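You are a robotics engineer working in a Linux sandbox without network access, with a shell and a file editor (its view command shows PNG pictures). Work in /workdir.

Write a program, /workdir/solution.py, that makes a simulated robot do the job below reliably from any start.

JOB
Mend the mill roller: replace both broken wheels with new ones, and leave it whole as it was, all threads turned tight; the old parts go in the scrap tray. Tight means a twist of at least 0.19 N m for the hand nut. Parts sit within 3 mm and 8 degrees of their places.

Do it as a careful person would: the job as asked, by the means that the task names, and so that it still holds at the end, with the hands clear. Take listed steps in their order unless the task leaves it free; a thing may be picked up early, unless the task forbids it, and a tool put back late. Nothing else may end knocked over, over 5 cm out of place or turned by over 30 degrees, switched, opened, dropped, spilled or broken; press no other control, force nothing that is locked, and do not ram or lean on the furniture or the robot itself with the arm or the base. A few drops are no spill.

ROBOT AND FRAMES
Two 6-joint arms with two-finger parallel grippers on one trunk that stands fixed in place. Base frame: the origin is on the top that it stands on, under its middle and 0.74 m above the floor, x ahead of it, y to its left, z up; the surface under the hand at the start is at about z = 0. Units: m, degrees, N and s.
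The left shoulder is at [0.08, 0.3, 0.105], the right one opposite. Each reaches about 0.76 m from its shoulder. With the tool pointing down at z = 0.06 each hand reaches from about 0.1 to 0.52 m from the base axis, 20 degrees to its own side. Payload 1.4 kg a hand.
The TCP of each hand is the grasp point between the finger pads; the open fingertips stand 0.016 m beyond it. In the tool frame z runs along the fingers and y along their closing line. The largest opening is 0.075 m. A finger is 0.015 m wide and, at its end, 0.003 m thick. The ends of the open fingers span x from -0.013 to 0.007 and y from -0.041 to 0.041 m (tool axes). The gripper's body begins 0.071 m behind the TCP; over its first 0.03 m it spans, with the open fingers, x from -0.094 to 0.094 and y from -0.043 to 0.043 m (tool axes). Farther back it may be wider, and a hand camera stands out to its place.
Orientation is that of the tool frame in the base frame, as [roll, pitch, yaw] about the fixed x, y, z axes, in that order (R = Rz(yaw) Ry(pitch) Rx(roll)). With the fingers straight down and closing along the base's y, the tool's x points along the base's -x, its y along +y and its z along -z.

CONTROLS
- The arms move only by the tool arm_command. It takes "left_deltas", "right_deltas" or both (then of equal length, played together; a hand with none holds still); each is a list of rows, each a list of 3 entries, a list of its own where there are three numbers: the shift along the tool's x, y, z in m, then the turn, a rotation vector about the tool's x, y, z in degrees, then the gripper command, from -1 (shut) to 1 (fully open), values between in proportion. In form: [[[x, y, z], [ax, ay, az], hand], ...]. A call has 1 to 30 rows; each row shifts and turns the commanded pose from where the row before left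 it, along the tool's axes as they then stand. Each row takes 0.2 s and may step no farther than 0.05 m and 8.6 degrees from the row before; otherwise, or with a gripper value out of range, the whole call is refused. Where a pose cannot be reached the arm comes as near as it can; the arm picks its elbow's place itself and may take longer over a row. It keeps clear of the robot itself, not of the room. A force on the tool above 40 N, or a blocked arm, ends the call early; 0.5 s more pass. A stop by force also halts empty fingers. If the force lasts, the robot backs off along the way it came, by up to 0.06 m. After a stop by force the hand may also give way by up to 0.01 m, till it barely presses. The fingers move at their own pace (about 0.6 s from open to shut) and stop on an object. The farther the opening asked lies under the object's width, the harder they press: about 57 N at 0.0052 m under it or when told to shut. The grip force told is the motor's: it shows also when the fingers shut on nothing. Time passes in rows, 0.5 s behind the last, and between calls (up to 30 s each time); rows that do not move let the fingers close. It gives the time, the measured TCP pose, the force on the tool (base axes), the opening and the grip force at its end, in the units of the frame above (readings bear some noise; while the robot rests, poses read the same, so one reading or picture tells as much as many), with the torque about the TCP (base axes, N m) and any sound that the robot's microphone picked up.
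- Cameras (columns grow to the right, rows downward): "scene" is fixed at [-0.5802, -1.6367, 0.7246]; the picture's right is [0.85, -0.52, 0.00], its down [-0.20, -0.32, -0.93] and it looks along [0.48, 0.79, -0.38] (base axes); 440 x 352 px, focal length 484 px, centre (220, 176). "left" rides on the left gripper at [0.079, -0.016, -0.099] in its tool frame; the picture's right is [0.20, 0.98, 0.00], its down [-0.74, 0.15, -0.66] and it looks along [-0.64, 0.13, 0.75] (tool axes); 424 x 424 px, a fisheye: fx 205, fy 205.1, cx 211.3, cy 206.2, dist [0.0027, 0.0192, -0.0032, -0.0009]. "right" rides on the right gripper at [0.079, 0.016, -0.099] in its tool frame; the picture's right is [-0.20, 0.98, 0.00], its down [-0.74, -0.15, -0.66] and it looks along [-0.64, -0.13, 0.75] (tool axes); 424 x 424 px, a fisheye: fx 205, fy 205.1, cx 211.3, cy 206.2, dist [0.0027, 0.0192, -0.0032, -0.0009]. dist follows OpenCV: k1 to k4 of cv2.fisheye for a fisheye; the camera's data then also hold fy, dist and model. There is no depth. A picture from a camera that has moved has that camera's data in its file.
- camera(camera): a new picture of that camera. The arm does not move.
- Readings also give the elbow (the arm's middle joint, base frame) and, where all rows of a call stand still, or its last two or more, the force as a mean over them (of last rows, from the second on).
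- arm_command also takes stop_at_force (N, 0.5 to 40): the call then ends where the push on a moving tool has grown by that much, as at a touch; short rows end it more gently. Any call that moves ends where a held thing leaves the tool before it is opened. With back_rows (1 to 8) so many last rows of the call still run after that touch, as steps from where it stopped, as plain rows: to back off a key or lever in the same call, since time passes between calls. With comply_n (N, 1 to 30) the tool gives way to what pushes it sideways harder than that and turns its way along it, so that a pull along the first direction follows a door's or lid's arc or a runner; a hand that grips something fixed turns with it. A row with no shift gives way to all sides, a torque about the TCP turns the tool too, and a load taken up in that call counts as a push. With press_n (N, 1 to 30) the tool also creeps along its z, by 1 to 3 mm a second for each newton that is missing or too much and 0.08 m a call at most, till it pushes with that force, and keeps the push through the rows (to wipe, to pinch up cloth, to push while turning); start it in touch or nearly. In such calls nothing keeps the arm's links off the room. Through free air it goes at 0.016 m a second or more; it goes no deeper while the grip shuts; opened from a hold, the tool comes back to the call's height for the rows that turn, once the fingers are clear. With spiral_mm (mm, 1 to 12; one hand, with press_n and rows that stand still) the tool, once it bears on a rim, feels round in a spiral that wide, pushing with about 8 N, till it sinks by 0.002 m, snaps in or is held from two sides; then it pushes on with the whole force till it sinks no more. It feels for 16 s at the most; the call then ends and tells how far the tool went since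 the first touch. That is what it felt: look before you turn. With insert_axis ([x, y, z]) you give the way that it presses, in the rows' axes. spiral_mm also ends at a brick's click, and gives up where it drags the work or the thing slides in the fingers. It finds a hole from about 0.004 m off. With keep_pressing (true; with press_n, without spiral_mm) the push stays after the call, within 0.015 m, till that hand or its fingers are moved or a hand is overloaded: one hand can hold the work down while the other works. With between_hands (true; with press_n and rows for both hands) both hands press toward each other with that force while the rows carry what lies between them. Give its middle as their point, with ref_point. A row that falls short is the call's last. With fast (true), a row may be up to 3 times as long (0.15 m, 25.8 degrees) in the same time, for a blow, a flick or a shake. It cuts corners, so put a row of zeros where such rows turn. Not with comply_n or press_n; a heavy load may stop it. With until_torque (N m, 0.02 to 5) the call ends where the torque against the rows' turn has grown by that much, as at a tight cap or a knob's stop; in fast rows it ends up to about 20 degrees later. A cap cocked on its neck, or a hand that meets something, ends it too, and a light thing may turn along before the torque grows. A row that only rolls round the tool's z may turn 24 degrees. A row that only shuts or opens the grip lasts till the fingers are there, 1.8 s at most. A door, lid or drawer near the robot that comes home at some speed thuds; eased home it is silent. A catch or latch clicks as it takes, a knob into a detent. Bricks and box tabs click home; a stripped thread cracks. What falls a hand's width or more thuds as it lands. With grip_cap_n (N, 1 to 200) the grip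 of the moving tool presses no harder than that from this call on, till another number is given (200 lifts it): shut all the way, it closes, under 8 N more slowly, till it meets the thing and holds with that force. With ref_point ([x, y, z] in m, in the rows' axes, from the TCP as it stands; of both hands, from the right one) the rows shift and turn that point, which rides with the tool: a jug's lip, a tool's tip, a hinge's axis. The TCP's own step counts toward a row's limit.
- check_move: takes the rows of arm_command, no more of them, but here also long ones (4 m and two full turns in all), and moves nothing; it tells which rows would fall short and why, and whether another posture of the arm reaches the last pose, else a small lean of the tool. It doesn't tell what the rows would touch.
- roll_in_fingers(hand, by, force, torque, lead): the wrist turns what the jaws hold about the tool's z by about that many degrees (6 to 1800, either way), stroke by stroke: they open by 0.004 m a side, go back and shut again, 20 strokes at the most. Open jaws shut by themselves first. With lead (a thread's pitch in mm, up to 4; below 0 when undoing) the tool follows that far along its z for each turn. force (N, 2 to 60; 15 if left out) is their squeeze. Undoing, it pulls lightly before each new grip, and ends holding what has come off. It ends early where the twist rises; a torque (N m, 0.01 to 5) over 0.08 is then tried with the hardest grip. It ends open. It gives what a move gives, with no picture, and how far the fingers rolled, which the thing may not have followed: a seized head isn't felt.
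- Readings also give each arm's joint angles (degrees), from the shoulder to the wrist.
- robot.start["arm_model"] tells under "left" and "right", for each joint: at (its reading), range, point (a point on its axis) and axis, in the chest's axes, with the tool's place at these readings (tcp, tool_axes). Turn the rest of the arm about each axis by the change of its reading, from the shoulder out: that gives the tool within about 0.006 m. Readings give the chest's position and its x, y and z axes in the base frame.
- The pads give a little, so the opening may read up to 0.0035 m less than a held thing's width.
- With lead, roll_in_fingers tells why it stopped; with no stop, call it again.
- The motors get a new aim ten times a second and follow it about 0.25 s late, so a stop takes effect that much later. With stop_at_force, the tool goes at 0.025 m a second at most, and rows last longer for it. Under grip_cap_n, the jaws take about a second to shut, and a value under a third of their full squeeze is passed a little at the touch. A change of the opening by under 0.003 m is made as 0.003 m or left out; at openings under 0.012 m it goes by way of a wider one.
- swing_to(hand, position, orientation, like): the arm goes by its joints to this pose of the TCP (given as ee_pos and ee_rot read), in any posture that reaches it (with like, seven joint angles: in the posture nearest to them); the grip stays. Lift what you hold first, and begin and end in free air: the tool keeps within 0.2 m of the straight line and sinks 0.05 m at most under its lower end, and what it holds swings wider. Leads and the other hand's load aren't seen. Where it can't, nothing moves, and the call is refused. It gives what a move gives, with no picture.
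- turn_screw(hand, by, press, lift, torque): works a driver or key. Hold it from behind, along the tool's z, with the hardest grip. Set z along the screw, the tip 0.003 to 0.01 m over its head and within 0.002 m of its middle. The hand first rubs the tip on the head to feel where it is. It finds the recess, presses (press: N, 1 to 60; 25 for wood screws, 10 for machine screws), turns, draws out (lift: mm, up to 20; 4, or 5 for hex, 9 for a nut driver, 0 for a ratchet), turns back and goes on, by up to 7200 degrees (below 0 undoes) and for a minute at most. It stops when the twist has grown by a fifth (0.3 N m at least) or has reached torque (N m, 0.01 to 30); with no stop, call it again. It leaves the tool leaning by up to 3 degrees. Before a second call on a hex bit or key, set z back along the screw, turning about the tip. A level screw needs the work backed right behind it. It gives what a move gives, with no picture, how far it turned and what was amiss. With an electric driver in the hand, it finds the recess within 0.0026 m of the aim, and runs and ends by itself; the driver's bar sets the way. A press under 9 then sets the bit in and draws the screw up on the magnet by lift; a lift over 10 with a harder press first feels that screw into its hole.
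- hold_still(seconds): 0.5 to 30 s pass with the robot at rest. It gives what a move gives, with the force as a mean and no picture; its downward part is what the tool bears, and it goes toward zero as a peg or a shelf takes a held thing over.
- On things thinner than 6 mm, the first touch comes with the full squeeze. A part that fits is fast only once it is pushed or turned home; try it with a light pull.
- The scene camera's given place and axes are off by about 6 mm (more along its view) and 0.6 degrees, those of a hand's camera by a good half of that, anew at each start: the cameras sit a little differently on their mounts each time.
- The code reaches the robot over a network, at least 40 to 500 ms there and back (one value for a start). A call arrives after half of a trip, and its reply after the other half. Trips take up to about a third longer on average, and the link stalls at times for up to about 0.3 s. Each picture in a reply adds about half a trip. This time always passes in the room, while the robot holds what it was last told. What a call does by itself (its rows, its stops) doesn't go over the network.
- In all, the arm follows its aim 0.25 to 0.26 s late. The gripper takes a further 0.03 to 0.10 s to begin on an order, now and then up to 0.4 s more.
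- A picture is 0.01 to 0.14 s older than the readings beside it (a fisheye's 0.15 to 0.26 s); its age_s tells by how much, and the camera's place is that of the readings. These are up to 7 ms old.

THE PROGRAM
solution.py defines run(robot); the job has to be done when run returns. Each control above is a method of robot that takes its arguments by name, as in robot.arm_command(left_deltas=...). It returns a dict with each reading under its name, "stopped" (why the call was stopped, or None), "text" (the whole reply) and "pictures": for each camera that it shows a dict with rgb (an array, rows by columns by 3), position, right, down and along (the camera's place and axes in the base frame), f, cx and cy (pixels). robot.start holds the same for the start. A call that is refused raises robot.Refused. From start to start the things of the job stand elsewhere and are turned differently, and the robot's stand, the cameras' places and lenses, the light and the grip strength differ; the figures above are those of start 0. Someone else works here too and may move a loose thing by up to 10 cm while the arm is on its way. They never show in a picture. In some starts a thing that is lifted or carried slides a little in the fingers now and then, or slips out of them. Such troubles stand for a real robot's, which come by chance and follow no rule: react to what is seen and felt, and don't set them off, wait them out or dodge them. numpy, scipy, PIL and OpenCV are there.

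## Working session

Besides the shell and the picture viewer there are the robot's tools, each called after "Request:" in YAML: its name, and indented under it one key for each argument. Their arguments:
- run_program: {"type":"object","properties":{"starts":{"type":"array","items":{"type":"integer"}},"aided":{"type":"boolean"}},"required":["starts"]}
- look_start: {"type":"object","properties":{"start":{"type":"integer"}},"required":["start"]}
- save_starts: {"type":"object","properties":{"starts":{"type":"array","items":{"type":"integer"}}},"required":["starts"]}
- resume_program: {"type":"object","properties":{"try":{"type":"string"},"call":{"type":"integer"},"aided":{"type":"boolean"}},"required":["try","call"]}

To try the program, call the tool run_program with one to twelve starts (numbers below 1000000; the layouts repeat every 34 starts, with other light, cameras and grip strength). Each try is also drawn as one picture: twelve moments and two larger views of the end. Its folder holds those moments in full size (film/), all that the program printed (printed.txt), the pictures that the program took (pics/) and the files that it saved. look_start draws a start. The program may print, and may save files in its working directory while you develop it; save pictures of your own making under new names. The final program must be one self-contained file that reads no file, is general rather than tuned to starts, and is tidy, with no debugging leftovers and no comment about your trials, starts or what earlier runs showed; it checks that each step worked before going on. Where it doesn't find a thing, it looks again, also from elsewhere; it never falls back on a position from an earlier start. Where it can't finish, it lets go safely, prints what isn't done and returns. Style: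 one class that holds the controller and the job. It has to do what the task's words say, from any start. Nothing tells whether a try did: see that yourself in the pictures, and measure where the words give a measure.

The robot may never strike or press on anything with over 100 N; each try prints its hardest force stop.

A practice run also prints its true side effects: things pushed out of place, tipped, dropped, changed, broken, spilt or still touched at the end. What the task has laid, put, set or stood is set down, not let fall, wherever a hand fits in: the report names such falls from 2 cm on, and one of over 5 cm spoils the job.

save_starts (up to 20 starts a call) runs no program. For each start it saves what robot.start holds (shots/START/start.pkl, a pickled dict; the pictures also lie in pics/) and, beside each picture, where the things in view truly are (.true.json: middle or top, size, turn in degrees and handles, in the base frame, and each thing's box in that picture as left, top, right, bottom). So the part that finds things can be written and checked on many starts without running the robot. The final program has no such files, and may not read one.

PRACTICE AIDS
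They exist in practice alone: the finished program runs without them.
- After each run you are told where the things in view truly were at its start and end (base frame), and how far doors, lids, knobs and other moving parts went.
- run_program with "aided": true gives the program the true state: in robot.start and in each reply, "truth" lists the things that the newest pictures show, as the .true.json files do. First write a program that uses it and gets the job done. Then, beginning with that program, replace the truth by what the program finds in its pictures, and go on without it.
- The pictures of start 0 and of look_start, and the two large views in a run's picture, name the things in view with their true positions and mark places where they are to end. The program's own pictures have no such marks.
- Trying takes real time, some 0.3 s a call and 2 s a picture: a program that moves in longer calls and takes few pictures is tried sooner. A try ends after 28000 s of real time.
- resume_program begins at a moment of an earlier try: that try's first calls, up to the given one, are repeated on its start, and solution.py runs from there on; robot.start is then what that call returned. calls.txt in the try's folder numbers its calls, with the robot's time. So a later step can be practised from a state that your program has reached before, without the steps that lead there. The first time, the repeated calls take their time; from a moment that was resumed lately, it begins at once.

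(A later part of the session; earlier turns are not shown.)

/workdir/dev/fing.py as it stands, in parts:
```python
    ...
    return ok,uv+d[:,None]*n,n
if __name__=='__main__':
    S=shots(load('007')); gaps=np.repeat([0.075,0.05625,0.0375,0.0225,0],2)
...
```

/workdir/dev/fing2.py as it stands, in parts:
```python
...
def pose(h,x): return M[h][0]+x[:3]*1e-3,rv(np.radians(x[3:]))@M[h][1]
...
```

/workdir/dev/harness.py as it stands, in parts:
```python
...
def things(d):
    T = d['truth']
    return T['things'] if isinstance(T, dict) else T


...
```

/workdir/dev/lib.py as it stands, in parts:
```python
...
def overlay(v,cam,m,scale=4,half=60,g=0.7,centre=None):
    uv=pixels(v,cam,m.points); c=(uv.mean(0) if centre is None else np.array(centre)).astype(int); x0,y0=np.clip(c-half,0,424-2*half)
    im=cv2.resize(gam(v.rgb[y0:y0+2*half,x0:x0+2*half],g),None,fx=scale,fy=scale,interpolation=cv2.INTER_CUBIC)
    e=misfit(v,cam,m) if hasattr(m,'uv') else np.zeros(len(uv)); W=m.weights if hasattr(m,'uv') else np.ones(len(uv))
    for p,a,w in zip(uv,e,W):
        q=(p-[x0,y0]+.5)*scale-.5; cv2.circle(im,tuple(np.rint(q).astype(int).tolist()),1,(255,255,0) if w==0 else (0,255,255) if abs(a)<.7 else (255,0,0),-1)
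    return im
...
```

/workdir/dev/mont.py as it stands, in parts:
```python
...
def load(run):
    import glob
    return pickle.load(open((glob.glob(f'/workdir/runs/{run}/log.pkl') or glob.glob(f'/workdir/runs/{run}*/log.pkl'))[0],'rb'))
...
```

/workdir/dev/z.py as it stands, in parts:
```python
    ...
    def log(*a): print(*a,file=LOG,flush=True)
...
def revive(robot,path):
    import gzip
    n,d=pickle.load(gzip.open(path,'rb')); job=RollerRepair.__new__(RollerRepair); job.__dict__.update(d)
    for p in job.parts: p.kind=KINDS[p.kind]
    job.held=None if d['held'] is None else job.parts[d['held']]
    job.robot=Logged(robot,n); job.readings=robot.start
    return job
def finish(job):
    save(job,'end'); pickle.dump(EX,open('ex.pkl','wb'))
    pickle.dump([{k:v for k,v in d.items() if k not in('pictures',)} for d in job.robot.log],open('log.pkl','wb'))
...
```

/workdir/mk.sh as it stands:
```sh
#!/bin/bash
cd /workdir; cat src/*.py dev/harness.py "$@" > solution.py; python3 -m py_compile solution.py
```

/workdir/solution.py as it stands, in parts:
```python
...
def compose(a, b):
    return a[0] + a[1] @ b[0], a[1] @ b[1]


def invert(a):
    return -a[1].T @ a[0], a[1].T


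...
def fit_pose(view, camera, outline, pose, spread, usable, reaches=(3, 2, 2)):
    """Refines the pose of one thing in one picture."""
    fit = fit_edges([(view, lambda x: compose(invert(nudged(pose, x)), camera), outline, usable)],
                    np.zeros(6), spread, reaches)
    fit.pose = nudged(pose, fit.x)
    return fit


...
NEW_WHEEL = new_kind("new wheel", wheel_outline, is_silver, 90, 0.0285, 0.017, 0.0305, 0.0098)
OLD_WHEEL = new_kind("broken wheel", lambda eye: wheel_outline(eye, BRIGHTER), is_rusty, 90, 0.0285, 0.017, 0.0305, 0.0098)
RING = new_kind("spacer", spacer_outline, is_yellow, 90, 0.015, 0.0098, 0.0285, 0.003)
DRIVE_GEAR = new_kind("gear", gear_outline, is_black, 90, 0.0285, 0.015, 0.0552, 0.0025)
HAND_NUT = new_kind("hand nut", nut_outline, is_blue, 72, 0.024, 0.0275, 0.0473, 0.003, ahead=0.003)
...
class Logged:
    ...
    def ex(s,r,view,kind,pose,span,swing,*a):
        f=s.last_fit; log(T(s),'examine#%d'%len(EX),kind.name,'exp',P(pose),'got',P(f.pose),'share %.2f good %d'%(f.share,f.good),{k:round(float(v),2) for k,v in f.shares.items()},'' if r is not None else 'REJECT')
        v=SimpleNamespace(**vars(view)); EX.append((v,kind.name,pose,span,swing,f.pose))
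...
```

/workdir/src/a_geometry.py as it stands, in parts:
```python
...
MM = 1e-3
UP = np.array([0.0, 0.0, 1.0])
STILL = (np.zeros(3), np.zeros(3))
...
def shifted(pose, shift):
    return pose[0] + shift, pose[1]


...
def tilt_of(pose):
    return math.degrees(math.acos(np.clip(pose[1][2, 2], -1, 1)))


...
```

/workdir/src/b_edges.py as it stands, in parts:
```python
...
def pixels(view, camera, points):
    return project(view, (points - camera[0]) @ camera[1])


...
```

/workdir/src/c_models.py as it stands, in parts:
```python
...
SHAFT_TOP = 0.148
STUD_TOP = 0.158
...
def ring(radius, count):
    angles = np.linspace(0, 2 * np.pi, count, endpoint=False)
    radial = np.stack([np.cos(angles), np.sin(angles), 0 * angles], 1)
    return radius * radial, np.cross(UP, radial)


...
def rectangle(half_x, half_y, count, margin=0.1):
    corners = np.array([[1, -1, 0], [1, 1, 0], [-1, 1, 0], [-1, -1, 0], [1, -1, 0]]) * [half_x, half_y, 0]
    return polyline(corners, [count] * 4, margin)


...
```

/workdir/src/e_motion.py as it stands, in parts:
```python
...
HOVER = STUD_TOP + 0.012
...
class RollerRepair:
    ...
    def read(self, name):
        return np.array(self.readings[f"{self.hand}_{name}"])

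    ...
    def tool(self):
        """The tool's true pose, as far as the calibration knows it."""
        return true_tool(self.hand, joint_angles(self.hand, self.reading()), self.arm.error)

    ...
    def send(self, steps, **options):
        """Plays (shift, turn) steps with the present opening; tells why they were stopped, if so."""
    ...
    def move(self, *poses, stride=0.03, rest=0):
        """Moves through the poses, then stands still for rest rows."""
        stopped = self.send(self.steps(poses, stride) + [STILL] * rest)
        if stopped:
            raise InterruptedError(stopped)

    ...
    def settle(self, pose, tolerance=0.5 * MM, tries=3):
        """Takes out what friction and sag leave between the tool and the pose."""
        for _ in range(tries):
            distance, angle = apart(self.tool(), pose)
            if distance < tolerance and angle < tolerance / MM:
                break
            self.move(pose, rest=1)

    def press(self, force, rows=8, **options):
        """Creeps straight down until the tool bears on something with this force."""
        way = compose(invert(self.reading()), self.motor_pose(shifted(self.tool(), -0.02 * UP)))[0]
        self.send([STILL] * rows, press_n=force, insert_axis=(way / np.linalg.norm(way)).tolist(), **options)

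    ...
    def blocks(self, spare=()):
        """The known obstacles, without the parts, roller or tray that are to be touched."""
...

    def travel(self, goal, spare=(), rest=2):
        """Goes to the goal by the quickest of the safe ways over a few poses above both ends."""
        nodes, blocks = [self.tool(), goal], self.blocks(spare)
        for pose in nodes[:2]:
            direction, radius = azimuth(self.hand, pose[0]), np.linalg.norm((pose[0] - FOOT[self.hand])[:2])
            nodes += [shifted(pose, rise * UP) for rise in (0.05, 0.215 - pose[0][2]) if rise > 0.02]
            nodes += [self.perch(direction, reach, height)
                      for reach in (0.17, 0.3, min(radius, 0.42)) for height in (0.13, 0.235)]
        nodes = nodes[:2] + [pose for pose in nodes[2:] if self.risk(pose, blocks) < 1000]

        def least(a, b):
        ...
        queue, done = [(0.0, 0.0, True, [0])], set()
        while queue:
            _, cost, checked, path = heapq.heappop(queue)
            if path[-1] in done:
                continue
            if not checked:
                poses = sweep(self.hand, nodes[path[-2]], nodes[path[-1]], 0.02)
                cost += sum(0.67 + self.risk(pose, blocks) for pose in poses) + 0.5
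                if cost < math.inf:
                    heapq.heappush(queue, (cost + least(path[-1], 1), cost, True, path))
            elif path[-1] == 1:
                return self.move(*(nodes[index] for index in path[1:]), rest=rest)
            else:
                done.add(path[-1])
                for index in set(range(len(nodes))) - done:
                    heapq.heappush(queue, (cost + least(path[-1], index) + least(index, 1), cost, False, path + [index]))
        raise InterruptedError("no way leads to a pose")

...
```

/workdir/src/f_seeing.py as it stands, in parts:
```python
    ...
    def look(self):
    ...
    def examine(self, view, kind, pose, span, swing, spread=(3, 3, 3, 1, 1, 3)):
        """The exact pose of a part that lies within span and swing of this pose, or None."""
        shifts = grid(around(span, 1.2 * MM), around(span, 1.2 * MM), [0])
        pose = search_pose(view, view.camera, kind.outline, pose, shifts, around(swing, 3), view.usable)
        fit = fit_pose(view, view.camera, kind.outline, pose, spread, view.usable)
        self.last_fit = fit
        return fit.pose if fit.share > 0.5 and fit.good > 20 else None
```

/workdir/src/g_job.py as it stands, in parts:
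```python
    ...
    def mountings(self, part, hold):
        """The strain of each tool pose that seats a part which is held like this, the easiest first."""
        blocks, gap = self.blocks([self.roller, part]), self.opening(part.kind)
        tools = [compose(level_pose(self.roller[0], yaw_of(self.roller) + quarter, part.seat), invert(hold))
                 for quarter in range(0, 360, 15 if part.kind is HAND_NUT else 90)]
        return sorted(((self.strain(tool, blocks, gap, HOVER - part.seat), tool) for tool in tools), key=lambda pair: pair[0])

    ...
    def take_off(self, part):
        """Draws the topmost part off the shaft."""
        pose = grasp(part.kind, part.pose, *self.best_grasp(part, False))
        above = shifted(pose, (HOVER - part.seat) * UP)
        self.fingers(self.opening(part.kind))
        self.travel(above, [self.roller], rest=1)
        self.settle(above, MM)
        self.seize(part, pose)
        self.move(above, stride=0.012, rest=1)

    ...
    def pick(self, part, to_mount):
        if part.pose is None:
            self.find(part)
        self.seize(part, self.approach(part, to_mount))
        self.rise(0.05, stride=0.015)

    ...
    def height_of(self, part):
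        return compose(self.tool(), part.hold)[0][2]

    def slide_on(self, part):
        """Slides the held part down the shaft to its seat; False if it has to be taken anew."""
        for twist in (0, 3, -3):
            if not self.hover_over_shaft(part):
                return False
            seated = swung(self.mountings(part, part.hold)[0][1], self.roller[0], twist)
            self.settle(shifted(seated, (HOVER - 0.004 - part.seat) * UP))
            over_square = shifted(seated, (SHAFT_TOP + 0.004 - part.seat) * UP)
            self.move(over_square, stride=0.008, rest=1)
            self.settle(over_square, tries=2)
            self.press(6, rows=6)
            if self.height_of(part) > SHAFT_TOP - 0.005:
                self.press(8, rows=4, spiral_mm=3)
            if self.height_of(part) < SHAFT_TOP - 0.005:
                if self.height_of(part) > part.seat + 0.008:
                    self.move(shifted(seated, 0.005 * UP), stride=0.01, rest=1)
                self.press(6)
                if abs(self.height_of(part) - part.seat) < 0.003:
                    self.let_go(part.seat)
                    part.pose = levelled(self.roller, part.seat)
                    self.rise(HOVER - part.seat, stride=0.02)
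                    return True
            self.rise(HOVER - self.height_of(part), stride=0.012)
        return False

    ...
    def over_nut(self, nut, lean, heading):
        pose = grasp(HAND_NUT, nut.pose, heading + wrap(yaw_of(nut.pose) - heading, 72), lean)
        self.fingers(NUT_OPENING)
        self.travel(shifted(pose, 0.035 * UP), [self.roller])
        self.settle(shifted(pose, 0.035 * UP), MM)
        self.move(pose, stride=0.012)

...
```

```bash
cd /workdir && ls -l --time-style=full-iso runs/019_start0/{solution.py,ck_remove0_42.pkz,ck_end.pkz,film.png} | cut -c30-; cat > dev/exv.py <<'EOF'
import sys; sys.path.insert(0,'/workdir/dev')
from lib import *
KINDS={k.name:k for k in (NEW_WHEEL,OLD_WHEEL,RING,DRIVE_GEAR,HAND_NUT)}
def loadex(run): return pickle.load(open(glob.glob(f'/workdir/runs/{run}*/ex.pkl')[0],'rb'))
def tile(v,kind,pose,label='',half=55,scale=4):
    fit=fit_pose(v,v.camera,kind.outline,pose,[1e-3]*6,v.usable,(2,))
    im=overlay(v,compose(invert(pose),v.camera),fit.matches[0],scale,half)
    cv2.putText(im,label,(4,16),0,0.55,(255,255,255),2); return im
def sheet(ims,cols,path):
    ims=list(ims)+[0*ims[0]]*(-len(ims)%cols)
    cv2.imwrite(path,np.vstack([np.hstack(ims[i:i+cols]) for i in range(0,len(ims),cols)])[...,::-1])
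if __name__=='__main__':
    EX=loadex(sys.argv[1]); ids=[int(a) for a in sys.argv[2:]]
    sheet([tile(EX[i][0],KINDS[EX[i][1]],EX[i][5],str(i)) for i in ids],3,'/workdir/pics/ex.png')
EOF
python3 dev/exv.py 019 32 38 47 41 50 53
```

```text
150 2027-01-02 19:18:20.662687471 +0000 runs/019_start0/ck_end.pkz
664 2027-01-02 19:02:18.778652315 +0000 runs/019_start0/ck_remove0_42.pkz
499 1970-01-01 00:00:00.000000000 +0000 runs/019_start0/film.png
342 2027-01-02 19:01:36.545620304 +0000 runs/019_start0/solution.py
```

View /workdir/pics/ex.png

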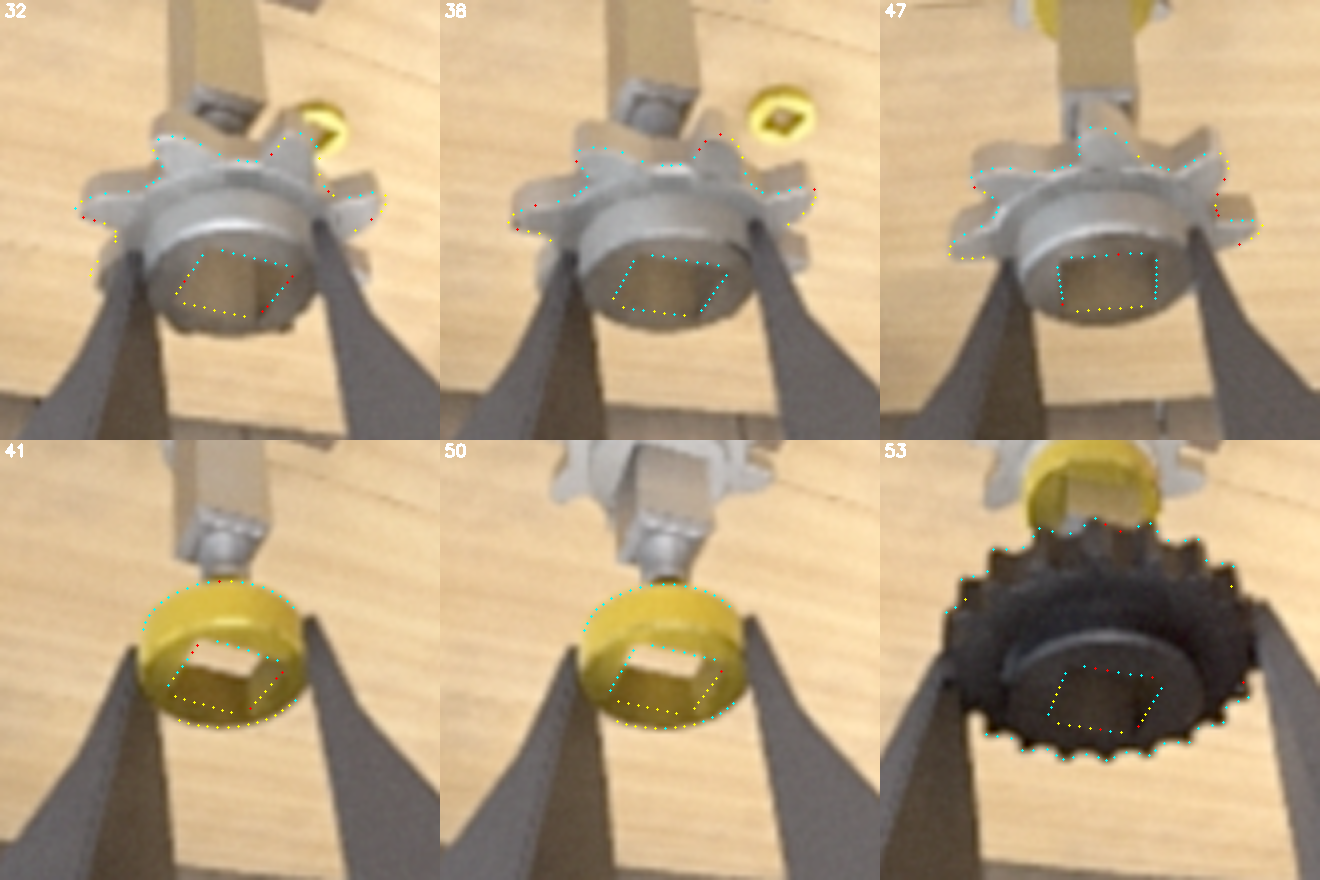

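```bash
cd /workdir && ls -l --time-style=full-iso runs/019_start0/ck_* | awk '{print $7,$9}' | sort | cut -c1-8,19- ; ls runs/019_start0/pics | wc -l; python3 - <<'EOF'
import pickle,collections
L=pickle.load(open('/workdir/runs/019_start0/log.pkl','rb'))
print(collections.Counter(d['call'][0] for d in L[1:]))
for d in L[58:78]:
    k=d['call'][1]; print(d['n'],d['time_s'],d['call'][0],len(k.get('right_deltas',[])),{a:b for a,b in k.items() if 'deltas' not in a})
print(L[61]['text'][-600:])
EOF
```

```text
19:02:18 runs/019_start0/ck_remove0_42.pkz
19:02:21 runs/019_start0/ck_remove0_44.pkz
19:07:22 runs/019_start0/ck_remove1_298.pkz
19:07:41 runs/019_start0/ck_remove2_312.pkz
19:08:00 runs/019_start0/ck_remove3_326.pkz
19:08:28 runs/019_start0/ck_remove4_339.pkz
19:08:50 runs/019_start0/ck_remove5_352.pkz
19:09:13 runs/019_start0/ck_mount6_367.pkz
19:09:41 runs/019_start0/ck_mount6_387.pkz
19:10:05 runs/019_start0/ck_mount6_409.pkz
19:10:45 runs/019_start0/ck_mount4_429.pkz
19:11:06 runs/019_start0/ck_mount4_447.pkz
19:12:31 runs/019_start0/ck_mount7_473.pkz
19:13:14 runs/019_start0/ck_mount2_498.pkz
19:14:03 runs/019_start0/ck_mount1_520.pkz
19:16:01 runs/019_start0/ck_mount0_544.pkz
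19:16:25 runs/019_start0/ck_mount0_559.pkz
19:16:40 runs/019_start0/ck_mount0_569.pkz
19:16:55 runs/019_start0/ck_mount0_582.pkz
19:17:03 runs/019_start0/ck_mount0_585.pkz
19:17:20 runs/019_start0/ck_mount0_595.pkz
19:17:42 runs/019_start0/ck_mount0_612.pkz
19:17:57 runs/019_start0/ck_mount0_621.pkz
19:18:20 runs/019_start0/ck_end.pkz
202
Counter({'arm_command': 540, 'camera': 98})
58 78.2 arm_command 1 {}
59 79.4 arm_command 2 {'grip_cap_n': 200}
60 82.7 arm_command 13 {}Traceback (most recent call last):
  File "<stdin>", line 5, in <module>
KeyError: 'time_s'
```

```bash
cd /workdir && cat >> dev/exv.py <<'EOF'
def ckz(run,name='end'):
    import gzip
    return SimpleNamespace(**pickle.load(gzip.open(glob.glob(f'/workdir/runs/{run}*/ck_{name}.pkz')[0],'rb'))[1])
EOF
cat > dev/s1.py <<'EOF'
from exv import *
EX=loadex('019'); C=ckz('019')
ims=[]
for i in (32,38,47,41,50,56):
    v=EX[i][0]; c=pixels(v,v.camera,C.roller[0]+0.155*UP).astype(int); half=36; sc=6
    x0,y0=c-half
    im=cv2.resize(gam(v.rgb[y0:y0+2*half,x0:x0+2*half],0.9),None,fx=sc,fy=sc,interpolation=cv2.INTER_CUBIC)
    P=np.concatenate([rectangle(.008,.008,8)[0]+SHAFT_TOP*UP,ring(.005,16)[0]+STUD_TOP*UP]+[np.linspace([a,b,.11],[a,b,.148],12) for a in(-.008,.008) for b in(-.008,.008)])
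    for p in pixels(v,v.camera,C.roller[0]+P@C.roller[1].T):
        cv2.circle(im,tuple(np.rint((p-[x0,y0]+.5)*sc-.5).astype(int).tolist()),1,(255,0,0),-1)
    ims.append(im)
sheet(ims,3,'/workdir/pics/ex.png')
EOF
cd dev && python3 s1.py
```

```text
(no output)
```

View /workdir/pics/ex.png

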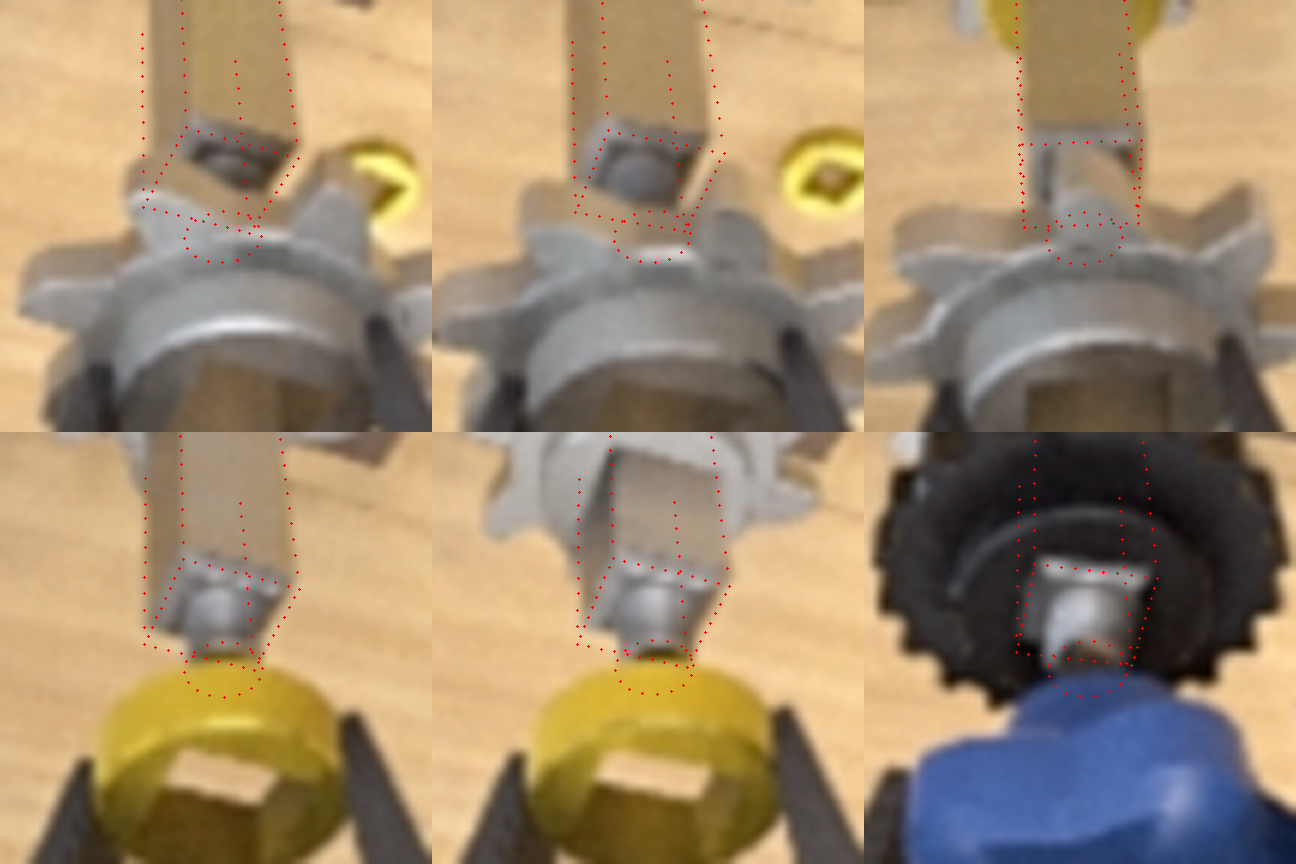

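```bash
cd /workdir && python3 - <<'EOF'
import re
p='src/e_motion.py'; s=open(p).read()
s=s.replace("def travel(self, goal, spare=(), rest=2):","def travel(self, goal, rest=2):").replace("nodes, blocks = [self.tool(), goal], self.blocks(spare)","nodes, blocks = [self.tool(), goal], self.blocks()")
s=s.replace("                if cost < math.inf:\n","                if cost < math.inf:\n")
open(p,'w').write(s)
p='src/g_job.py'; s=open(p).read()
s=s.replace(", [self.roller], rest=1)",", rest=1)").replace("self.travel(shifted(pose, 0.035 * UP), [self.roller])","self.travel(shifted(pose, 0.035 * UP))")
s=s.replace("self.press(6, rows=6)","self.press(6, rows=10)")
open(p,'w').write(s)
EOF
grep -n "travel(" src/*.py
cat > dev/z2.py <<'EOF'
def run(robot):
    job=revive(robot,'/workdir/runs/019_start0/ck_mount6_409.pkz')
    part=job.parts[6]
    def probe(tag):
        job.send([STILL]*2)
        v=job.look(); exp=compose(job.tool(),part.hold)
        job.examine(v,part.kind,exp,0.005,9,(2,2,1.5,1,1,3))
        T=[t for t in things(job.robot.log[-1]) if 'crusher' in t['name']]
        print(tag,exp[0]/MM,job.last_fit.pose[0]/MM,'%.1f'%tilt_of(job.last_fit.pose),job.read('force'),[t['middle'] for t in T])
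    try:
        job.pick(part,True)
        seated=job.mountings(part,part.hold)[0][1]
        above=shifted(seated,(HOVER-part.seat)*UP)
        job.travel(above); job.settle(above); probe('hover')
        o=shifted(seated,(SHAFT_TOP+0.004-part.seat)*UP)
        job.move(o,stride=0.008,rest=1); job.settle(o,tries=2); probe('over')
        job.press(6,rows=10); probe('press')
        if job.height_of(part)>SHAFT_TOP-0.005:
            job.press(8,rows=4,spiral_mm=3); print(job.readings['text'][:600]); probe('spiral')
        job.move(shifted(job.tool(),0.004*UP),rest=1); probe('up')
    except Exception: print(traceback.format_exc()[-600:])
    finally: finish(job)
EOF
./mk.sh dev/z.py dev/z2.py; python3 -c "
import json;print(json.load(open('/workdir/shots/0/'+[f for f in __import__('os').listdir('/workdir/shots/0') if 'true' in f][0])))" 2>&1 | cut -c1-600; ls shots/0
```

```text
src/e_motion.py:161:    def travel(self, goal, rest=2):
src/f_seeing.py:89:                self.travel(pose)
src/g_job.py:55:        self.travel(above, rest=1)
src/g_job.py:66:            self.travel(shifted(grasp(kind, part.pose, *way), height * UP))
src/g_job.py:127:            self.travel(shifted(tool, 0.07 * UP))
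src/g_job.py:141:                    self.travel(shifted(tool, 0.09 * UP))
src/g_job.py:159:            self.travel(above, rest=1)
src/g_job.py:262:        self.travel(shifted(pose, 0.035 * UP))
src/g_job.py:287:            self.travel(shifted(ready, 0.008 * UP), rest=1)
src/g_job.py:364:        self.travel(self.perch(azimuth(self.hand, self.roller[0]), 0.18, 0.28))
Traceback (most recent call last):
  File "<string>", line 2, in <module>
    import json;print(json.load(open('/workdir/shots/0/'+[f for f in __import__('os').listdir('/workdir/shots/0') if 'true' in f][0])))
                                                         ~~~~~~~~~~~~~~~~~~~~~~~~~~~~~~~~~~~~~~~~~~~~~~~~~~~~~~~~~~~~~~~~~~~~~~~~^^^
IndexError: list index out of range
pics
start.pkl
```

```bash
cd /workdir && cat shots/0/pics/000_right.true.json | tr -d ' \n' | cut -c1-500
```

```text
{"time_s":0.0,"things":[{"name":"crusherwheel","centre":[0.225,-0.2,0.034],"size":[0.058,0.058,0.017],"yaw":-90.0,"tilt":0,"foot_top_z":[0.026,0.043],"box":[131,-33,207,13]},{"name":"crusherwheel","centre":[0.225,-0.2,0.061],"size":[0.058,0.058,0.017],"yaw":-90.0,"tilt":0,"foot_top_z":[0.053,0.07],"box":[117,-32,205,10]},{"name":"crusherwheel","centre":[0.328,-0.011,0.009],"size":[0.058,0.058,0.017],"yaw":100.0,"tilt":0,"foot_top_z":[0.0,0.017],"box":[327,22,393,91]},{"name":"crusherwheel","cent
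```

Request:
resume_program:
  try: "019_start0"
  call: 409
  aided: true

```text
start 0: the program ran to its end; ended at 640 s after 16 calls; force stops 1, the hardest at 67 N; side effects: am wheel3 is still touched; picture: runs/020_start0/film.png
truly, at the start (base frame, m): crusher wheel middle [0.225, -0.2, 0.034], turned -90.0 degrees; crusher wheel middle [0.225, -0.2, 0.061], turned -90.0 degrees; crusher wheel middle [0.328, -0.011, 0.009], turned 100.0 degrees; crusher wheel middle [0.242, -0.338, 0.009], turned 6.0 degrees; broken wheel middle [0.225, -0.2, 0.088], turned -90.0 degrees; broken wheel middle [0.225, -0.2, 0.115], turned -90.0 degrees; apple mill hopper middle [0.5, 0.24, 0.072], turned -82.0 degrees; leaflet middle [0.425, -0.56, 0.133], turned -101.0 degrees; scrap tray middle [0.19, -0.5, 0.015], turned -90.0 degrees
truly, at the end (base frame, m): crusher wheel middle [0.225, -0.2, 0.035], turned -90.0 degrees; crusher wheel middle [0.225, -0.2, 0.061], turned -90.0 degrees; spacer middle [0.225, -0.2, 0.075], turned -90.0 degrees; crusher wheel middle [0.226, -0.199, 0.177], turned 90.0 degrees; spacer middle [0.342, -0.096, 0.005], turned -100.0 degrees; crusher wheel middle [0.242, -0.338, 0.009], turned 6.0 degrees; spacer middle [0.169, 0.035, 0.005], turned -50.0 degrees; drive gear middle [0.114, -0.054, 0.008], turned -48.0 degrees; hand nut middle [0.218, -0.056, 0.014], turned -142.0 degrees; broken wheel middle [0.191, -0.473, 0.013], turned -168.0 degrees; scrap tray middle [0.19, -0.5, 0.015], turned -90.0 degrees; leaflet middle [0.425, -0.56, 0.133], turned -101.0 degrees; apple mill hopper middle [0.5, 0.24, 0.072], turned -82.0 degrees
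Traceback (most recent call last):
  File "solution.py", line 1597, in run
    job.travel(above); job.settle(above); probe('hover')
                                          ~~~~~^^^^^^^^^
  File "solution.py", line 1592, in probe
    print(tag,exp[0]/MM,job.last_fit.pose[0]/MM,'%.1f'%tilt_of(job.last_fit.pose),job.read('force'),[t['middle'] for t in T])
                                                                                                     ~^^^^^^^^^^
KeyError: 'middle'
```

```bash
cd /workdir && sed -i "s/\[t\['middle'\] for t in T\]/[(t['centre'],t['yaw'],t['tilt']) for t in T if t['centre'][2]>0.07]/" dev/z2.py && ./mk.sh dev/z.py dev/z2.py
```

```text
(no output)
```

Request:
resume_program:
  try: "019_start0"
  call: 409
  aided: true

```text
start 0: the program ran to its end; ended at 648 s after 24 calls; force stops 0; side effects: am wheel3 is still touched; picture: runs/021_start0/film.png
truly, at the start (base frame, m): crusher wheel middle [0.225, -0.2, 0.034], turned -90.0 degrees; crusher wheel middle [0.225, -0.2, 0.061], turned -90.0 degrees; crusher wheel middle [0.328, -0.011, 0.009], turned 100.0 degrees; crusher wheel middle [0.242, -0.338, 0.009], turned 6.0 degrees; broken wheel middle [0.225, -0.2, 0.088], turned -90.0 degrees; broken wheel middle [0.225, -0.2, 0.115], turned -90.0 degrees; apple mill hopper middle [0.5, 0.24, 0.072], turned -82.0 degrees; leaflet middle [0.425, -0.56, 0.133], turned -101.0 degrees; scrap tray middle [0.19, -0.5, 0.015], turned -90.0 degrees
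truly, at the end (base frame, m): crusher wheel middle [0.225, -0.2, 0.035], turned -90.0 degrees; crusher wheel middle [0.225, -0.2, 0.061], turned -90.0 degrees; spacer middle [0.225, -0.2, 0.075], turned -90.0 degrees; crusher wheel middle [0.225, -0.2, 0.151], turned 89.0 degrees; spacer middle [0.342, -0.096, 0.005], turned -100.0 degrees; crusher wheel middle [0.242, -0.338, 0.009], turned 6.0 degrees; spacer middle [0.169, 0.035, 0.005], turned -50.0 degrees; drive gear middle [0.114, -0.054, 0.008], turned -48.0 degrees; hand nut middle [0.218, -0.056, 0.014], turned -142.0 degrees; broken wheel middle [0.191, -0.473, 0.013], turned -168.0 degrees; scrap tray middle [0.19, -0.5, 0.015], turned -90.0 degrees; leaflet middle [0.425, -0.56, 0.133], turned -101.0 degrees; apple mill hopper middle [0.5, 0.24, 0.072], turned -82.0 degrees
hover [ 240.92 -195.78  170.24] [ 241.36 -201.05  170.02] 0.3 [1.6 0.2 1.5] [([0.228, -0.2, 0.178], 90.0, 1)]
over [ 240.34 -195.55  151.83] [ 239.02 -195.35  152.85] 0.9 [-0.4 -0.8 -1. ] [([0.227, -0.199, 0.16], 89.0, 0)]
press [ 238.59 -196.56  140.89] [ 237.82 -196.07  141.51] 1.1 [ 0.2 -0.2  1. ] [([0.225, -0.2, 0.148], 89.0, 1)]
up [ 238.51 -196.42  143.81] [ 237.63 -196.2   144.74] 1.1 [-1.8 -1.5 -3.4] [([0.225, -0.2, 0.151], 89.0, 1)]
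```

```bash
cd /workdir && python3 - <<'EOF'
import pickle
L=pickle.load(open('/workdir/runs/021_start0/log.pkl','rb'))
seen=set()
for d in L:
    T=d.get('truth'); 
    if not T: continue
    for t in (T['things'] if isinstance(T,dict) else T):
        k=(t['name'],tuple(t['size']))
        if k not in seen: seen.add(k); print(t['name'],t['size'],t['centre'],t['foot_top_z'])
EOF
cat runs/021_start0/trace.txt | cut -c1-200; grep -n "hand nut exp" runs/019_start0/trace.txt | head -30 | cut -c1-150 | awk 'NR%3==0'
```

```text
crusher wheel [0.058, 0.058, 0.017] [0.293, -0.012, 0.009] [0.0, 0.017]
spacer [0.03, 0.03, 0.01] [0.342, -0.096, 0.005] [0.0, 0.01]
hand nut [0.048, 0.046, 0.028] [0.218, -0.056, 0.014] [0.0, 0.028]
apple mill hopper [0.264, 0.264, 0.143] [0.5, 0.24, 0.072] [0.0, 0.143]
drive gear [0.056, 0.056, 0.015] [0.114, -0.054, 0.008] [0.0, 0.015]
broken wheel [0.058, 0.058, 0.017] [0.191, -0.473, 0.013] [0.004, 0.021]
scrap tray [0.16, 0.12, 0.03] [0.19, -0.5, 0.015] [0.0, 0.03]
leaflet [0.42, 0.193, 0.265] [0.425, -0.56, 0.133] [0.0, 0.265]
 410  622s grasp new wheel roll 0 lean 20
 412  623s examine#0 new wheel exp (304.9 -9.2 0.0|20.4 t0.0) got (306.1 -8.1 0.4|19.4 t0.9) share 0.94 good 95 {'bore': 1.0, 'rim': 0.92} 
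 412  623s grasp new wheel roll -0 lean 20
 414  625s examine#1 new wheel exp (306.1 -8.1 0.4|19.4 t0.0) got (304.6 -9.1 1.7|19.3 t0.5) share 0.87 good 84 {'bore': 1.0, 'rim': 0.81} 
 419  632s seize gap 30.6 off [-0.03  0.07 -0.35]
 423  638s examine#2 new wheel exp (240.9 -195.8 170.2|0.1 t0.2) got (241.4 -201.1 170.0|-6.4 t0.3) share 0.20 good 14 {'bore': 0.41, 'rim': 0.1} REJECT
 427  642s examine#3 new wheel exp (240.3 -195.6 151.8|-0.1 t0.3) got (239.0 -195.3 152.8|-2.1 t0.9) share 0.71 good 49 {'bore': 0.93, 'rim': 0.56} 
 428  644s press (6,) {'rows': 10} (238.6 -196.6 140.9|-0.2 t0.7) [ 0.1 -0.3  0.1]
 430  645s examine#4 new wheel exp (238.6 -196.6 140.9|-0.2 t0.7) got (237.8 -196.1 141.5|-1.4 t1.1) share 0.65 good 45 {'bore': 0.86, 'rim': 0.51} 
 433  648s examine#5 new wheel exp (238.5 -196.4 143.8|-0.2 t0.7) got (237.6 -196.2 144.7|-1.4 t1.1) share 0.68 good 47 {'bore': 0.96, 'rim': 0.49} 
15:  69   95s examine#2 hand nut exp (240.6 -195.9 149.9|89.8 t0.0) got (238.7 -196.3 150.1|90.0 t0.2) share 0.85 good 57 {'nut': 0.85} 
21:  93  131s examine#5 hand nut exp (240.6 -195.9 151.4|-55.0 t0.0) got (239.0 -196.3 151.1|-54.0 t0.4) share 0.79 good 53 {'nut': 0.79} 
27: 116  166s examine#8 hand nut exp (240.6 -195.9 152.2|161.3 t0.0) got (238.4 -196.1 151.9|161.5 t0.1) share 0.81 good 54 {'nut': 0.81} 
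33: 140  203s examine#11 hand nut exp (240.6 -195.9 152.7|18.2 t0.0) got (238.6 -196.2 152.7|18.4 t0.1) share 0.81 good 54 {'nut': 0.81} 
39: 164  239s examine#14 hand nut exp (240.6 -195.9 153.7|-126.2 t0.0) got (238.1 -196.4 153.9|-126.3 t0.1) share 0.84 good 56 {'nut': 0.84} 
45: 188  276s examine#17 hand nut exp (240.6 -195.9 154.8|89.2 t0.0) got (238.6 -196.2 154.6|90.7 t0.1) share 0.78 good 52 {'nut': 0.78} 
51: 214  315s examine#20 hand nut exp (240.6 -195.9 155.7|-54.3 t0.0) got (238.7 -196.3 155.5|-54.2 t0.2) share 0.88 good 59 {'nut': 0.88} 
57: 236  349s examine#23 hand nut exp (240.6 -195.9 156.3|161.4 t0.0) got (238.7 -196.2 156.5|162.0 t0.2) share 0.84 good 56 {'nut': 0.84} 
63: 262  388s examine#26 hand nut exp (240.6 -195.9 157.1|17.4 t0.0) got (238.9 -196.1 157.1|17.7 t0.4) share 0.81 good 54 {'nut': 0.81} 
69: 285  423s examine#29 hand nut exp (240.6 -195.9 158.2|-127.0 t0.0) got (239.4 -196.5 158.2|-126.3 t0.2) share 0.76 good 51 {'nut': 0.76} 
```

```bash
cd /workdir && for d in runs/018*; do echo $d $(stat -c %y $d/solution.py | cut -c12-19) $(stat -c %y $d/log.pkl 2>/dev/null | cut -c12-19) $(tail -1 $d/calls.txt); done; nproc; cat dev/feas.py | head -30
```

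```text
runs/018_start0 16:57:51 43 51.9 s camera
runs/018_start12 16:57:51 39 44.6 s camera
runs/018_start17 16:57:51 18 28.9 s camera
runs/018_start18 16:57:52 39 49.3 s camera
runs/018_start2 16:57:40 18 28.8 s camera
runs/018_start25 16:57:40 43 51.2 s camera
runs/018_start32 16:57:40 39 56.2 s camera
runs/018_start41 16:57:40 45 56.8 s camera
2
from lib import *
def margin(h,pose):
    q=joint_angles(h,pose)
    return -99 if q is None else min((q-JOINT_MIN).min(),(JOINT_MAX-q).min())
for r in (0.119,0.193,0.223):
  for z in (0.166,0.18,0.20):
    print('r',r,'z',z)
    for lean in (0,10,15,20,25,30):
        print('   lean',lean,[round(float(margin('right',(FOOT['right']+[r,0,z],attitude(p,lean)))),1) for p in (0,18,36,54,72,90)])
```

```bash
cd /workdir && for r in 010 011 012 013 014 015 016; do echo "== $r"; grep -c . runs/${r}_start1/printed.txt; done; grep -l "press_n" dev/x*.py dev/y*.py; cat dev/x6.py | head -60; cut -c1-190 runs/015_start1/printed.txt | head -40
```

```text
== 010
61
== 011
62
== 012
29
== 013
42
== 014
24
== 015
47
== 016
29
dev/x4.py
dev/x5.py
dev/x6.py
def grasp(c,z,heading,lean):
    R=attitude(heading,lean); return np.r_[c[:2],z]-R@[0,0,TIP],R
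def press(job,n,rows=8,**k):
    ax=job.tool()[1].T@-UP
    job.send([STILL]*rows,press_n=n,insert_axis=ax.tolist(),**k)
def run(robot):
    job=restore(robot,'/workdir/runs/013_start1/ck_end.pkl'); V=[]
    def see(t): v=job.look(); v.tag=t; v.tool=job.tool(); V.append(v)
    try:
        S=job.S; az=job.az
        def mount(c,yaw,zg,seat,name,width,off=(0,0,0),bias=0):
            a=bearing(c-FOOT['right']); hd=a+bias+wrap(yaw+(az+90)-a-bias,90); g=grasp(c,zg,hd,15)
            job.fingers(0.075)
            job.move(shifted(job.tool(),(0.19-job.tool()[0][2])*UP),(np.r_[g[0][:2],0.19],attitude(a+bias/2,20)),rest=2); see(name+' 200')
            for z,r in ((0.1,0),(0.05,0),(0.025,0)):
                job.move(swung(shifted(g,z*UP),c,r),rest=2); see(name+' near')
            job.fingers(min(0.075,width+0.016)); job.move(g,rest=1); job.settle(g); see(name+' ready')
            job.fingers(0,40); tell(job,name+' shut'); see(name+' held')
            if job.read('finger_gap')<0.02: raise RuntimeError('empty')
            job.move(shifted(g,0.05*UP),rest=2); see(name+' up')
            t=swung(shifted(grasp(S[0],0.168+zg,az,15),MM*np.r_[off[:2],0]),S[0],off[2])
            job.move(shifted(g,0.13*UP),(np.r_[g[0][:2],0.2],attitude(a+bias/2,20)),shifted(t,0.005*UP),rest=2); job.settle(t); see(name+' over')
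            t1=shifted(t,-0.016*UP); job.move(t1,rest=1,stride=0.01); job.settle(t1); see(name+' stud'); tell(job,' stud')
            for i in range(5):
                job.move(shifted(job.tool(),-0.002*UP),rest=2); 
                if job.read('mean force')[2]>12: break
            see(name+' in')
            if job.read('mean force')[2]>8:
                press(job,8,4,spiral_mm=3); tell(job,' spiral'); print(job.readings['text'][-300:]); see(name+' spiral')
            goal=t[0][2]-0.168+seat+0.004
            while job.tool()[0][2]>goal+0.001:
                job.move(shifted(job.tool(),-min(0.02,job.tool()[0][2]-goal)*UP),rest=2,stride=0.01)
                if job.read('mean force')[2]>15: break
            press(job,4); tell(job,' seated %.1f'%((goal-0.004)/MM)); see(name+' seated')
            job.fingers(float(job.read('finger_gap'))+0.014); job.move(shifted(job.tool(),(0.205-job.tool()[0][2])*UP),rest=2); see(name+' done')
            checkpoint(job,name)
        mount(np.array([0.355,-0.259,0]),-113,0.004,0.123,'s2',0.03)
        # nut first out of the way of the gear's grasp
        mount(np.array([0.335,-0.351,0]),-120,0.004,0.133,'g',0.056,bias=10)
        c=np.array([0.2786,-0.3473,0]); a=bearing(c-FOOT['right']); hd=a+wrap(80-a,72); print(a,hd)
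        g=(c+[0,0,0.0205],attitude(hd,15)); job.fingers(0.066)
        job.move(shifted(g,0.18*UP),shifted(g,0.05*UP),rest=2); see('nut near'); job.move(g,rest=1); job.settle(g); job.fingers(0,40); tell(job,'nut shut'); see('nut held')
        G=lambda phi,z: swung((S[0]+[0,0,z+0.0205],attitude(az,15)),S[0],phi)
        job.move(shifted(g,0.18*UP),G(45,0.172),rest=2); job.settle(G(45,0.17)); see('nut over')
        job.move(G(45,0.161),rest=1); job.settle(G(45,0.161)); tell(job,'above'); checkpoint(job,'above')
        press(job,4); tell(job,'touch'); print((job.tool()[0][2]-0.0205)/MM); see('nut touch')
        for i in range(3):
            t=job.tool(); job.move(*[shifted(swung(t,S[0],-a),-0.0007*UP) for a in (7.5,15,22.5,30)],rest=2); tell(job,'turn')
            job.move(shifted(job.tool(),0.003*UP),rest=2); tell(job,' pull'); 
            job.move(shifted(job.tool(),-0.001*UP),rest=2); press(job,4); tell(job,' touch')
        see('nut turned')
    finally:
        dump(job,V=V)
0 from 27 by 71.1 z 157.2 p [ 224.21 -199.09  176.25] F [-1.6 -1.2  0.6] T [-0.14  0.01  0.08] gap 47.4 g 26.6  
1 from 28 by 71.3 z 156.9 p [ 224.98 -199.91  176.64] F [-0.6 -0.1  0.1] T [-0.16  0.02  0.09] gap 47.4 g 26.4  
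2 from 29 by 71.1 z 156.6 p [ 225.15 -199.75  176.32] F [1.2 1.8 5.4] T [-0.36  0.14  0.07] gap 47.4 g 27.2  
3 from 30 by 71.3 z 156.3 p [ 224.84 -199.84  175.91] F [-0.8  0.3 -0.9] T [-0.38  0.08  0.1 ] gap 47.4 g 26.3  
4 from 31 by 71.2 z 156.0 p [ 224.74 -199.34  176.31] F [-1.  -1.3 -0.6] T [-0.03 -0.07  0.06] gap 47.4 g 26.5  
5 from 31 by 70.9 z 155.7 p [ 224.25 -199.68  174.6 ] F [-0.6  0.3 -0.8] T [-0.36  0.08  0.08] gap 47.4 g 26.3  
6 from 32 by 71.0 z 155.4 p [ 224.69 -199.93  174.87] F [-0.9 -1.1  0.2] T [ 0.05 -0.08  0.08] gap 47.4 g 27.1  
7 from 33 by 71.1 z 155.1 p [ 225.51 -200.65  175.09] F [1.8 4.2 2. ] T [-0.47  0.14  0.06] gap 47.4 g 27.2  
8 from 34 by 71.4 z 154.8 p [ 224.68 -199.77  173.76] F [-1.5 -0.6 -0.6] T [-0.04 -0.15  0.09] gap 47.4 g 26.9  
9 from 35 by 71.1 z 154.5 p [ 224.45 -200.07  174.25] F [-0.5 -0.3 -0.6] T [-0.39  0.03  0.06] gap 47.4 g 26.1  
10 from 35 by 71.1 z 154.2 p [ 223.28 -198.98  172.84] F [ 1.3 -1.8  0. ] T [0.07 0.03 0.07] gap 47.4 g 25.9  
11 from 37 by 71.3 z 153.9 p [ 224.93 -199.99  174.04] F [-1.3  0.6 -0.2] T [-0.38  0.02  0.03] gap 47.4 g 26.7  
12 from 38 by 71.2 z 153.6 p [ 224.62 -199.75  173.02] F [-0.7 -0.5  1.5] T [-0.06  0.06  0.09] gap 47.4 g 26.6  
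13 from 39 by 71.3 z 153.3 p [ 224.31 -199.64  173.12] F [ 0.1 -1.  -0.1] T [-0.07  0.04  0.08] gap 47.4 g 26.8  
14 from 40 by 71.3 z 153.1 p [ 224.39 -200.17  172.6 ] F [-0.7  0.6  1.9] T [-0.3   0.02  0.11] gap 47.4 g 26.4  
15 from 41 by 71.0 z 152.8 p [ 225.   -199.69  172.9 ] F [-1.2 -1.5 -0.2] T [ 0.02 -0.1   0.05] gap 47.4 g 26.7  
16 from 41 by 71.6 z 152.5 p [ 224.5  -199.72  172.5 ] F [-0.8 -0.6 -0.3] T [-0.01 -0.01  0.05] gap 47.4 g 26.7  
17 from 42 by 71.6 z 152.2 p [ 224.58 -199.73  171.39] F [2.4 0.8 1.9] T [0.05 0.09 0.01] gap 47.3 g 26.5  
18 from 43 by 71.6 z 151.9 p [ 224.37 -199.43  171.18] F [ 2.2 -2.5 -0.5] T [0.46 0.12 0.08] gap 47.4 g 26.6  
19 from 44 by 71.7 z 151.6 p [ 225.87 -199.58  170.57] F [-1.2 -1.9 -0.3] T [0.08 0.06 0.1 ] gap 47.3 g 26.3  
20 from 44 by 71.2 z 151.3 p [ 225.73 -200.52  170.56] F [-1.6  1.4 -0.5] T [-0.39 -0.06  0.08] gap 47.3 g 26.9  
21 from 46 by 71.5 z 151.0 p [ 224.86 -199.92  170.97] F [ 3.2 -1.  -0.3] T [0.31 0.1  0.09] gap 47.4 g 26.4  
22 from 47 by 71.5 z 150.7 p [ 226.05 -200.48  169.66] F [-2.   3.  -0.1] T [-0.52 -0.16  0.07] gap 47.3 g 26.7  
23 from 47 by 71.2 z 150.4 p [ 225.01 -200.47  170.54] F [0.3 0.7 0. ] T [-0.2  -0.08  0.03] gap 47.4 g 25.9  
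24 from 48 by 71.1 z 150.1 p [ 224.1  -200.29  169.33] F [-1.1 -0.1  0.5] T [-0.06 -0.1   0.12] gap 47.4 g 26.1  
ck stop 850
-25.5 [-0.3  -0.05  0.03] [-1.47  1.34  0.06] 0.047 []
-28.6 [-0.56  0.03  0.01] [1.89 1.62 0.85] 0.047 []
-31.6 [-0.04 -0.12  0.1 ] [-0.96 -0.52  0.  ] 0.047 []
-34.8 [ 0.04 -0.12  0.06] [-0.53  0.08  0.31] 0.047 []
-37.5 [-0.16  0.    0.1 ] [-0.43  0.92  0.32] 0.047 []
-40.9 [-0.06 -0.13  0.07] [-0.43 -0.5   0.14] 0.047 []
-43.6 [-0.58  0.17  0.09] [0.78 1.25 1.45] 0.047 []
-46.8 [-0.09 -0.07  0.09] [-1.15 -1.65  0.19] 0.047 []
-49.3 [-0.19  0.1   0.08] [0.98 1.01 2.05] 0.047 []
-52.6 [-0.22  0.08  0.09] [0.36 0.32 0.79] 0.047 []
-56.1 [ 0.58 -0.44  0.08] [-2.79 -2.79 -0.04] 0.047 []
-58.5 [-0.33  0.09  0.09] [-0.86  1.71  0.44] 0.047 []
-62.0 [ 0.36 -0.27 -0.04] [-2.89 -3.21  0.15] 0.047 []
-64.4 [-0.41  0.37  0.07] [ 0.   -0.25 -0.21] 0.047 []
```

```bash
cd /workdir && cut -c1-170 runs/014_start1/printed.txt | tail -14; echo; cut -c1-170 runs/016_start1/printed.txt | tail -29; echo; cut -c1-170 runs/015_start1/printed.txt | tail -7
```

```text
above p [ 225.12 -199.95  181.19] F [-1.3 -0.7 -2.8] T [-0.01 -0.02  0.03] gap 47.2 g 33.2  
ck above 708
touch p [ 226.2  -198.12  178.62] F [2.  0.1 4.5] T [0.04 0.26 0.01] gap 47.2 g 33.3  
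158.1242022335178
turn p [ 227.08 -199.27  178.46] F [0. 2. 3.] T [-0.1  -0.1   0.11] gap 47.2 g 33.6  
 pull p [ 227.09 -198.96  178.76] F [-2.7  0.2 -3.7] T [-0.11 -0.27  0.05] gap 47.2 g 33.7  
 touch p [ 226.98 -198.87  178.45] F [0.1 0.  4.4] T [-0.06 -0.01  0.05] gap 47.2 g 33.2  
turn p [ 227.45 -200.15  178.15] F [0.3 2.4 7.9] T [-0.28  0.01  0.05] gap 47.2 g 33.2  
 pull p [ 227.36 -199.63  178.45] F [-1.6 -1.9 -0.2] T [ 0.09 -0.04  0.05] gap 47.2 g 33.3  
 touch p [ 227.45 -200.15  178.14] F [-0.8  2.   7.5] T [-0.21 -0.08  0.04] gap 47.2 g 32.9  
turn p [ 227.17 -200.66  177.86] F [-1.2 -1.9  5.7] T [ 0.19 -0.09  0.03] gap 47.2 g 33.0  
 pull p [ 227.1  -200.55  178.27] F [-1.4 -1.9 -2.2] T [ 0.27 -0.06  0.03] gap 47.2 g 33.3  
 touch p [ 226.99 -200.55  178.07] F [-1.4  0.6  3.9] T [-0.13  0.06  0.04] gap 47.2 g 32.7  
ck end 723

0 from 62 by 71.3 z 149.2 p [ 224.71 -200.4   167.96] F [2.5 1.7 0.9] T [-0.24 -0.06  0.08] gap 47.4 g 26.6  
1 from 62 by 70.5 z 148.9 p [ 225.44 -200.51  168.29] F [-0.9 -2.4  0.4] T [ 0.17 -0.02  0.2 ] gap 47.4 g 26.4  
2 from 64 by 8.0 z 148.9 p [ 225.98 -200.    167.71] F [-3.3 -0.4  0.1] T [ 0.09 -0.28 -0.26] gap 47.4 g 27.3 stopped in row 3 (right hand): the torque grew by the amount
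ck stop 888
54.5 [0.07 0.08 0.22] []
50.9 [0.12 0.23 0.33] []
47.1 [0.   0.1  0.38] []
43.4 [-0.05 -0.32  0.39] []
41.6 [-0.01  0.05  0.75] []
35.8 [-0.03 -0.2   0.43] []
30.6 [-0.03  0.12  0.25] []
27.1 [-0.21  0.    0.35] []
26.0 [-0.16  0.09  0.82] []
24.3 [0.15 0.03 1.23] []
21.5 [0.04 0.07 1.36] []
16.3 [-0.09  0.01  1.2 ] []
10.0 [0.06 0.23 0.77] []
4.4 [0.13 0.13 0.57] []
2.2 [-0.24  0.2   0.83] []
2.1 [0.45 0.73 1.6 ] []
1.6 [-0.16  0.63  2.12] []
-7.2 [0.66 0.58 1.33] []
-10.1 [0.81 0.55 1.5 ] []
-10.7 [0.29 0.68 2.12] []
-26.4 [ 0.02 -0.05  0.02] []
-28.9 [-0.08  0.    0.18] []
-32.6 [-0.18 -0.06  0.26] []
-34.6 [-0.15 -0.01  0.65] []
ck end 913

-67.9 [ 0.1  -0.02  0.08] [-1.08 -1.22  0.02] 0.047 []
-70.5 [-0.58  0.43  0.1 ] [ 0.41  1.79 -0.1 ] 0.047 []
-73.9 [ 0.62 -0.6   0.08] [-1.55 -2.32 -0.61] 0.047 []
-76.6 [-0.21  0.19  0.03] [1.51 0.42 0.81] 0.047 []
-79.7 [-0.08  0.11  0.06] [1.84 1.22 0.02] 0.047 []
-82.3 [-0.53  0.6   0.07] [3.85 3.1  2.4 ] 0.047 []
ck end 871
```

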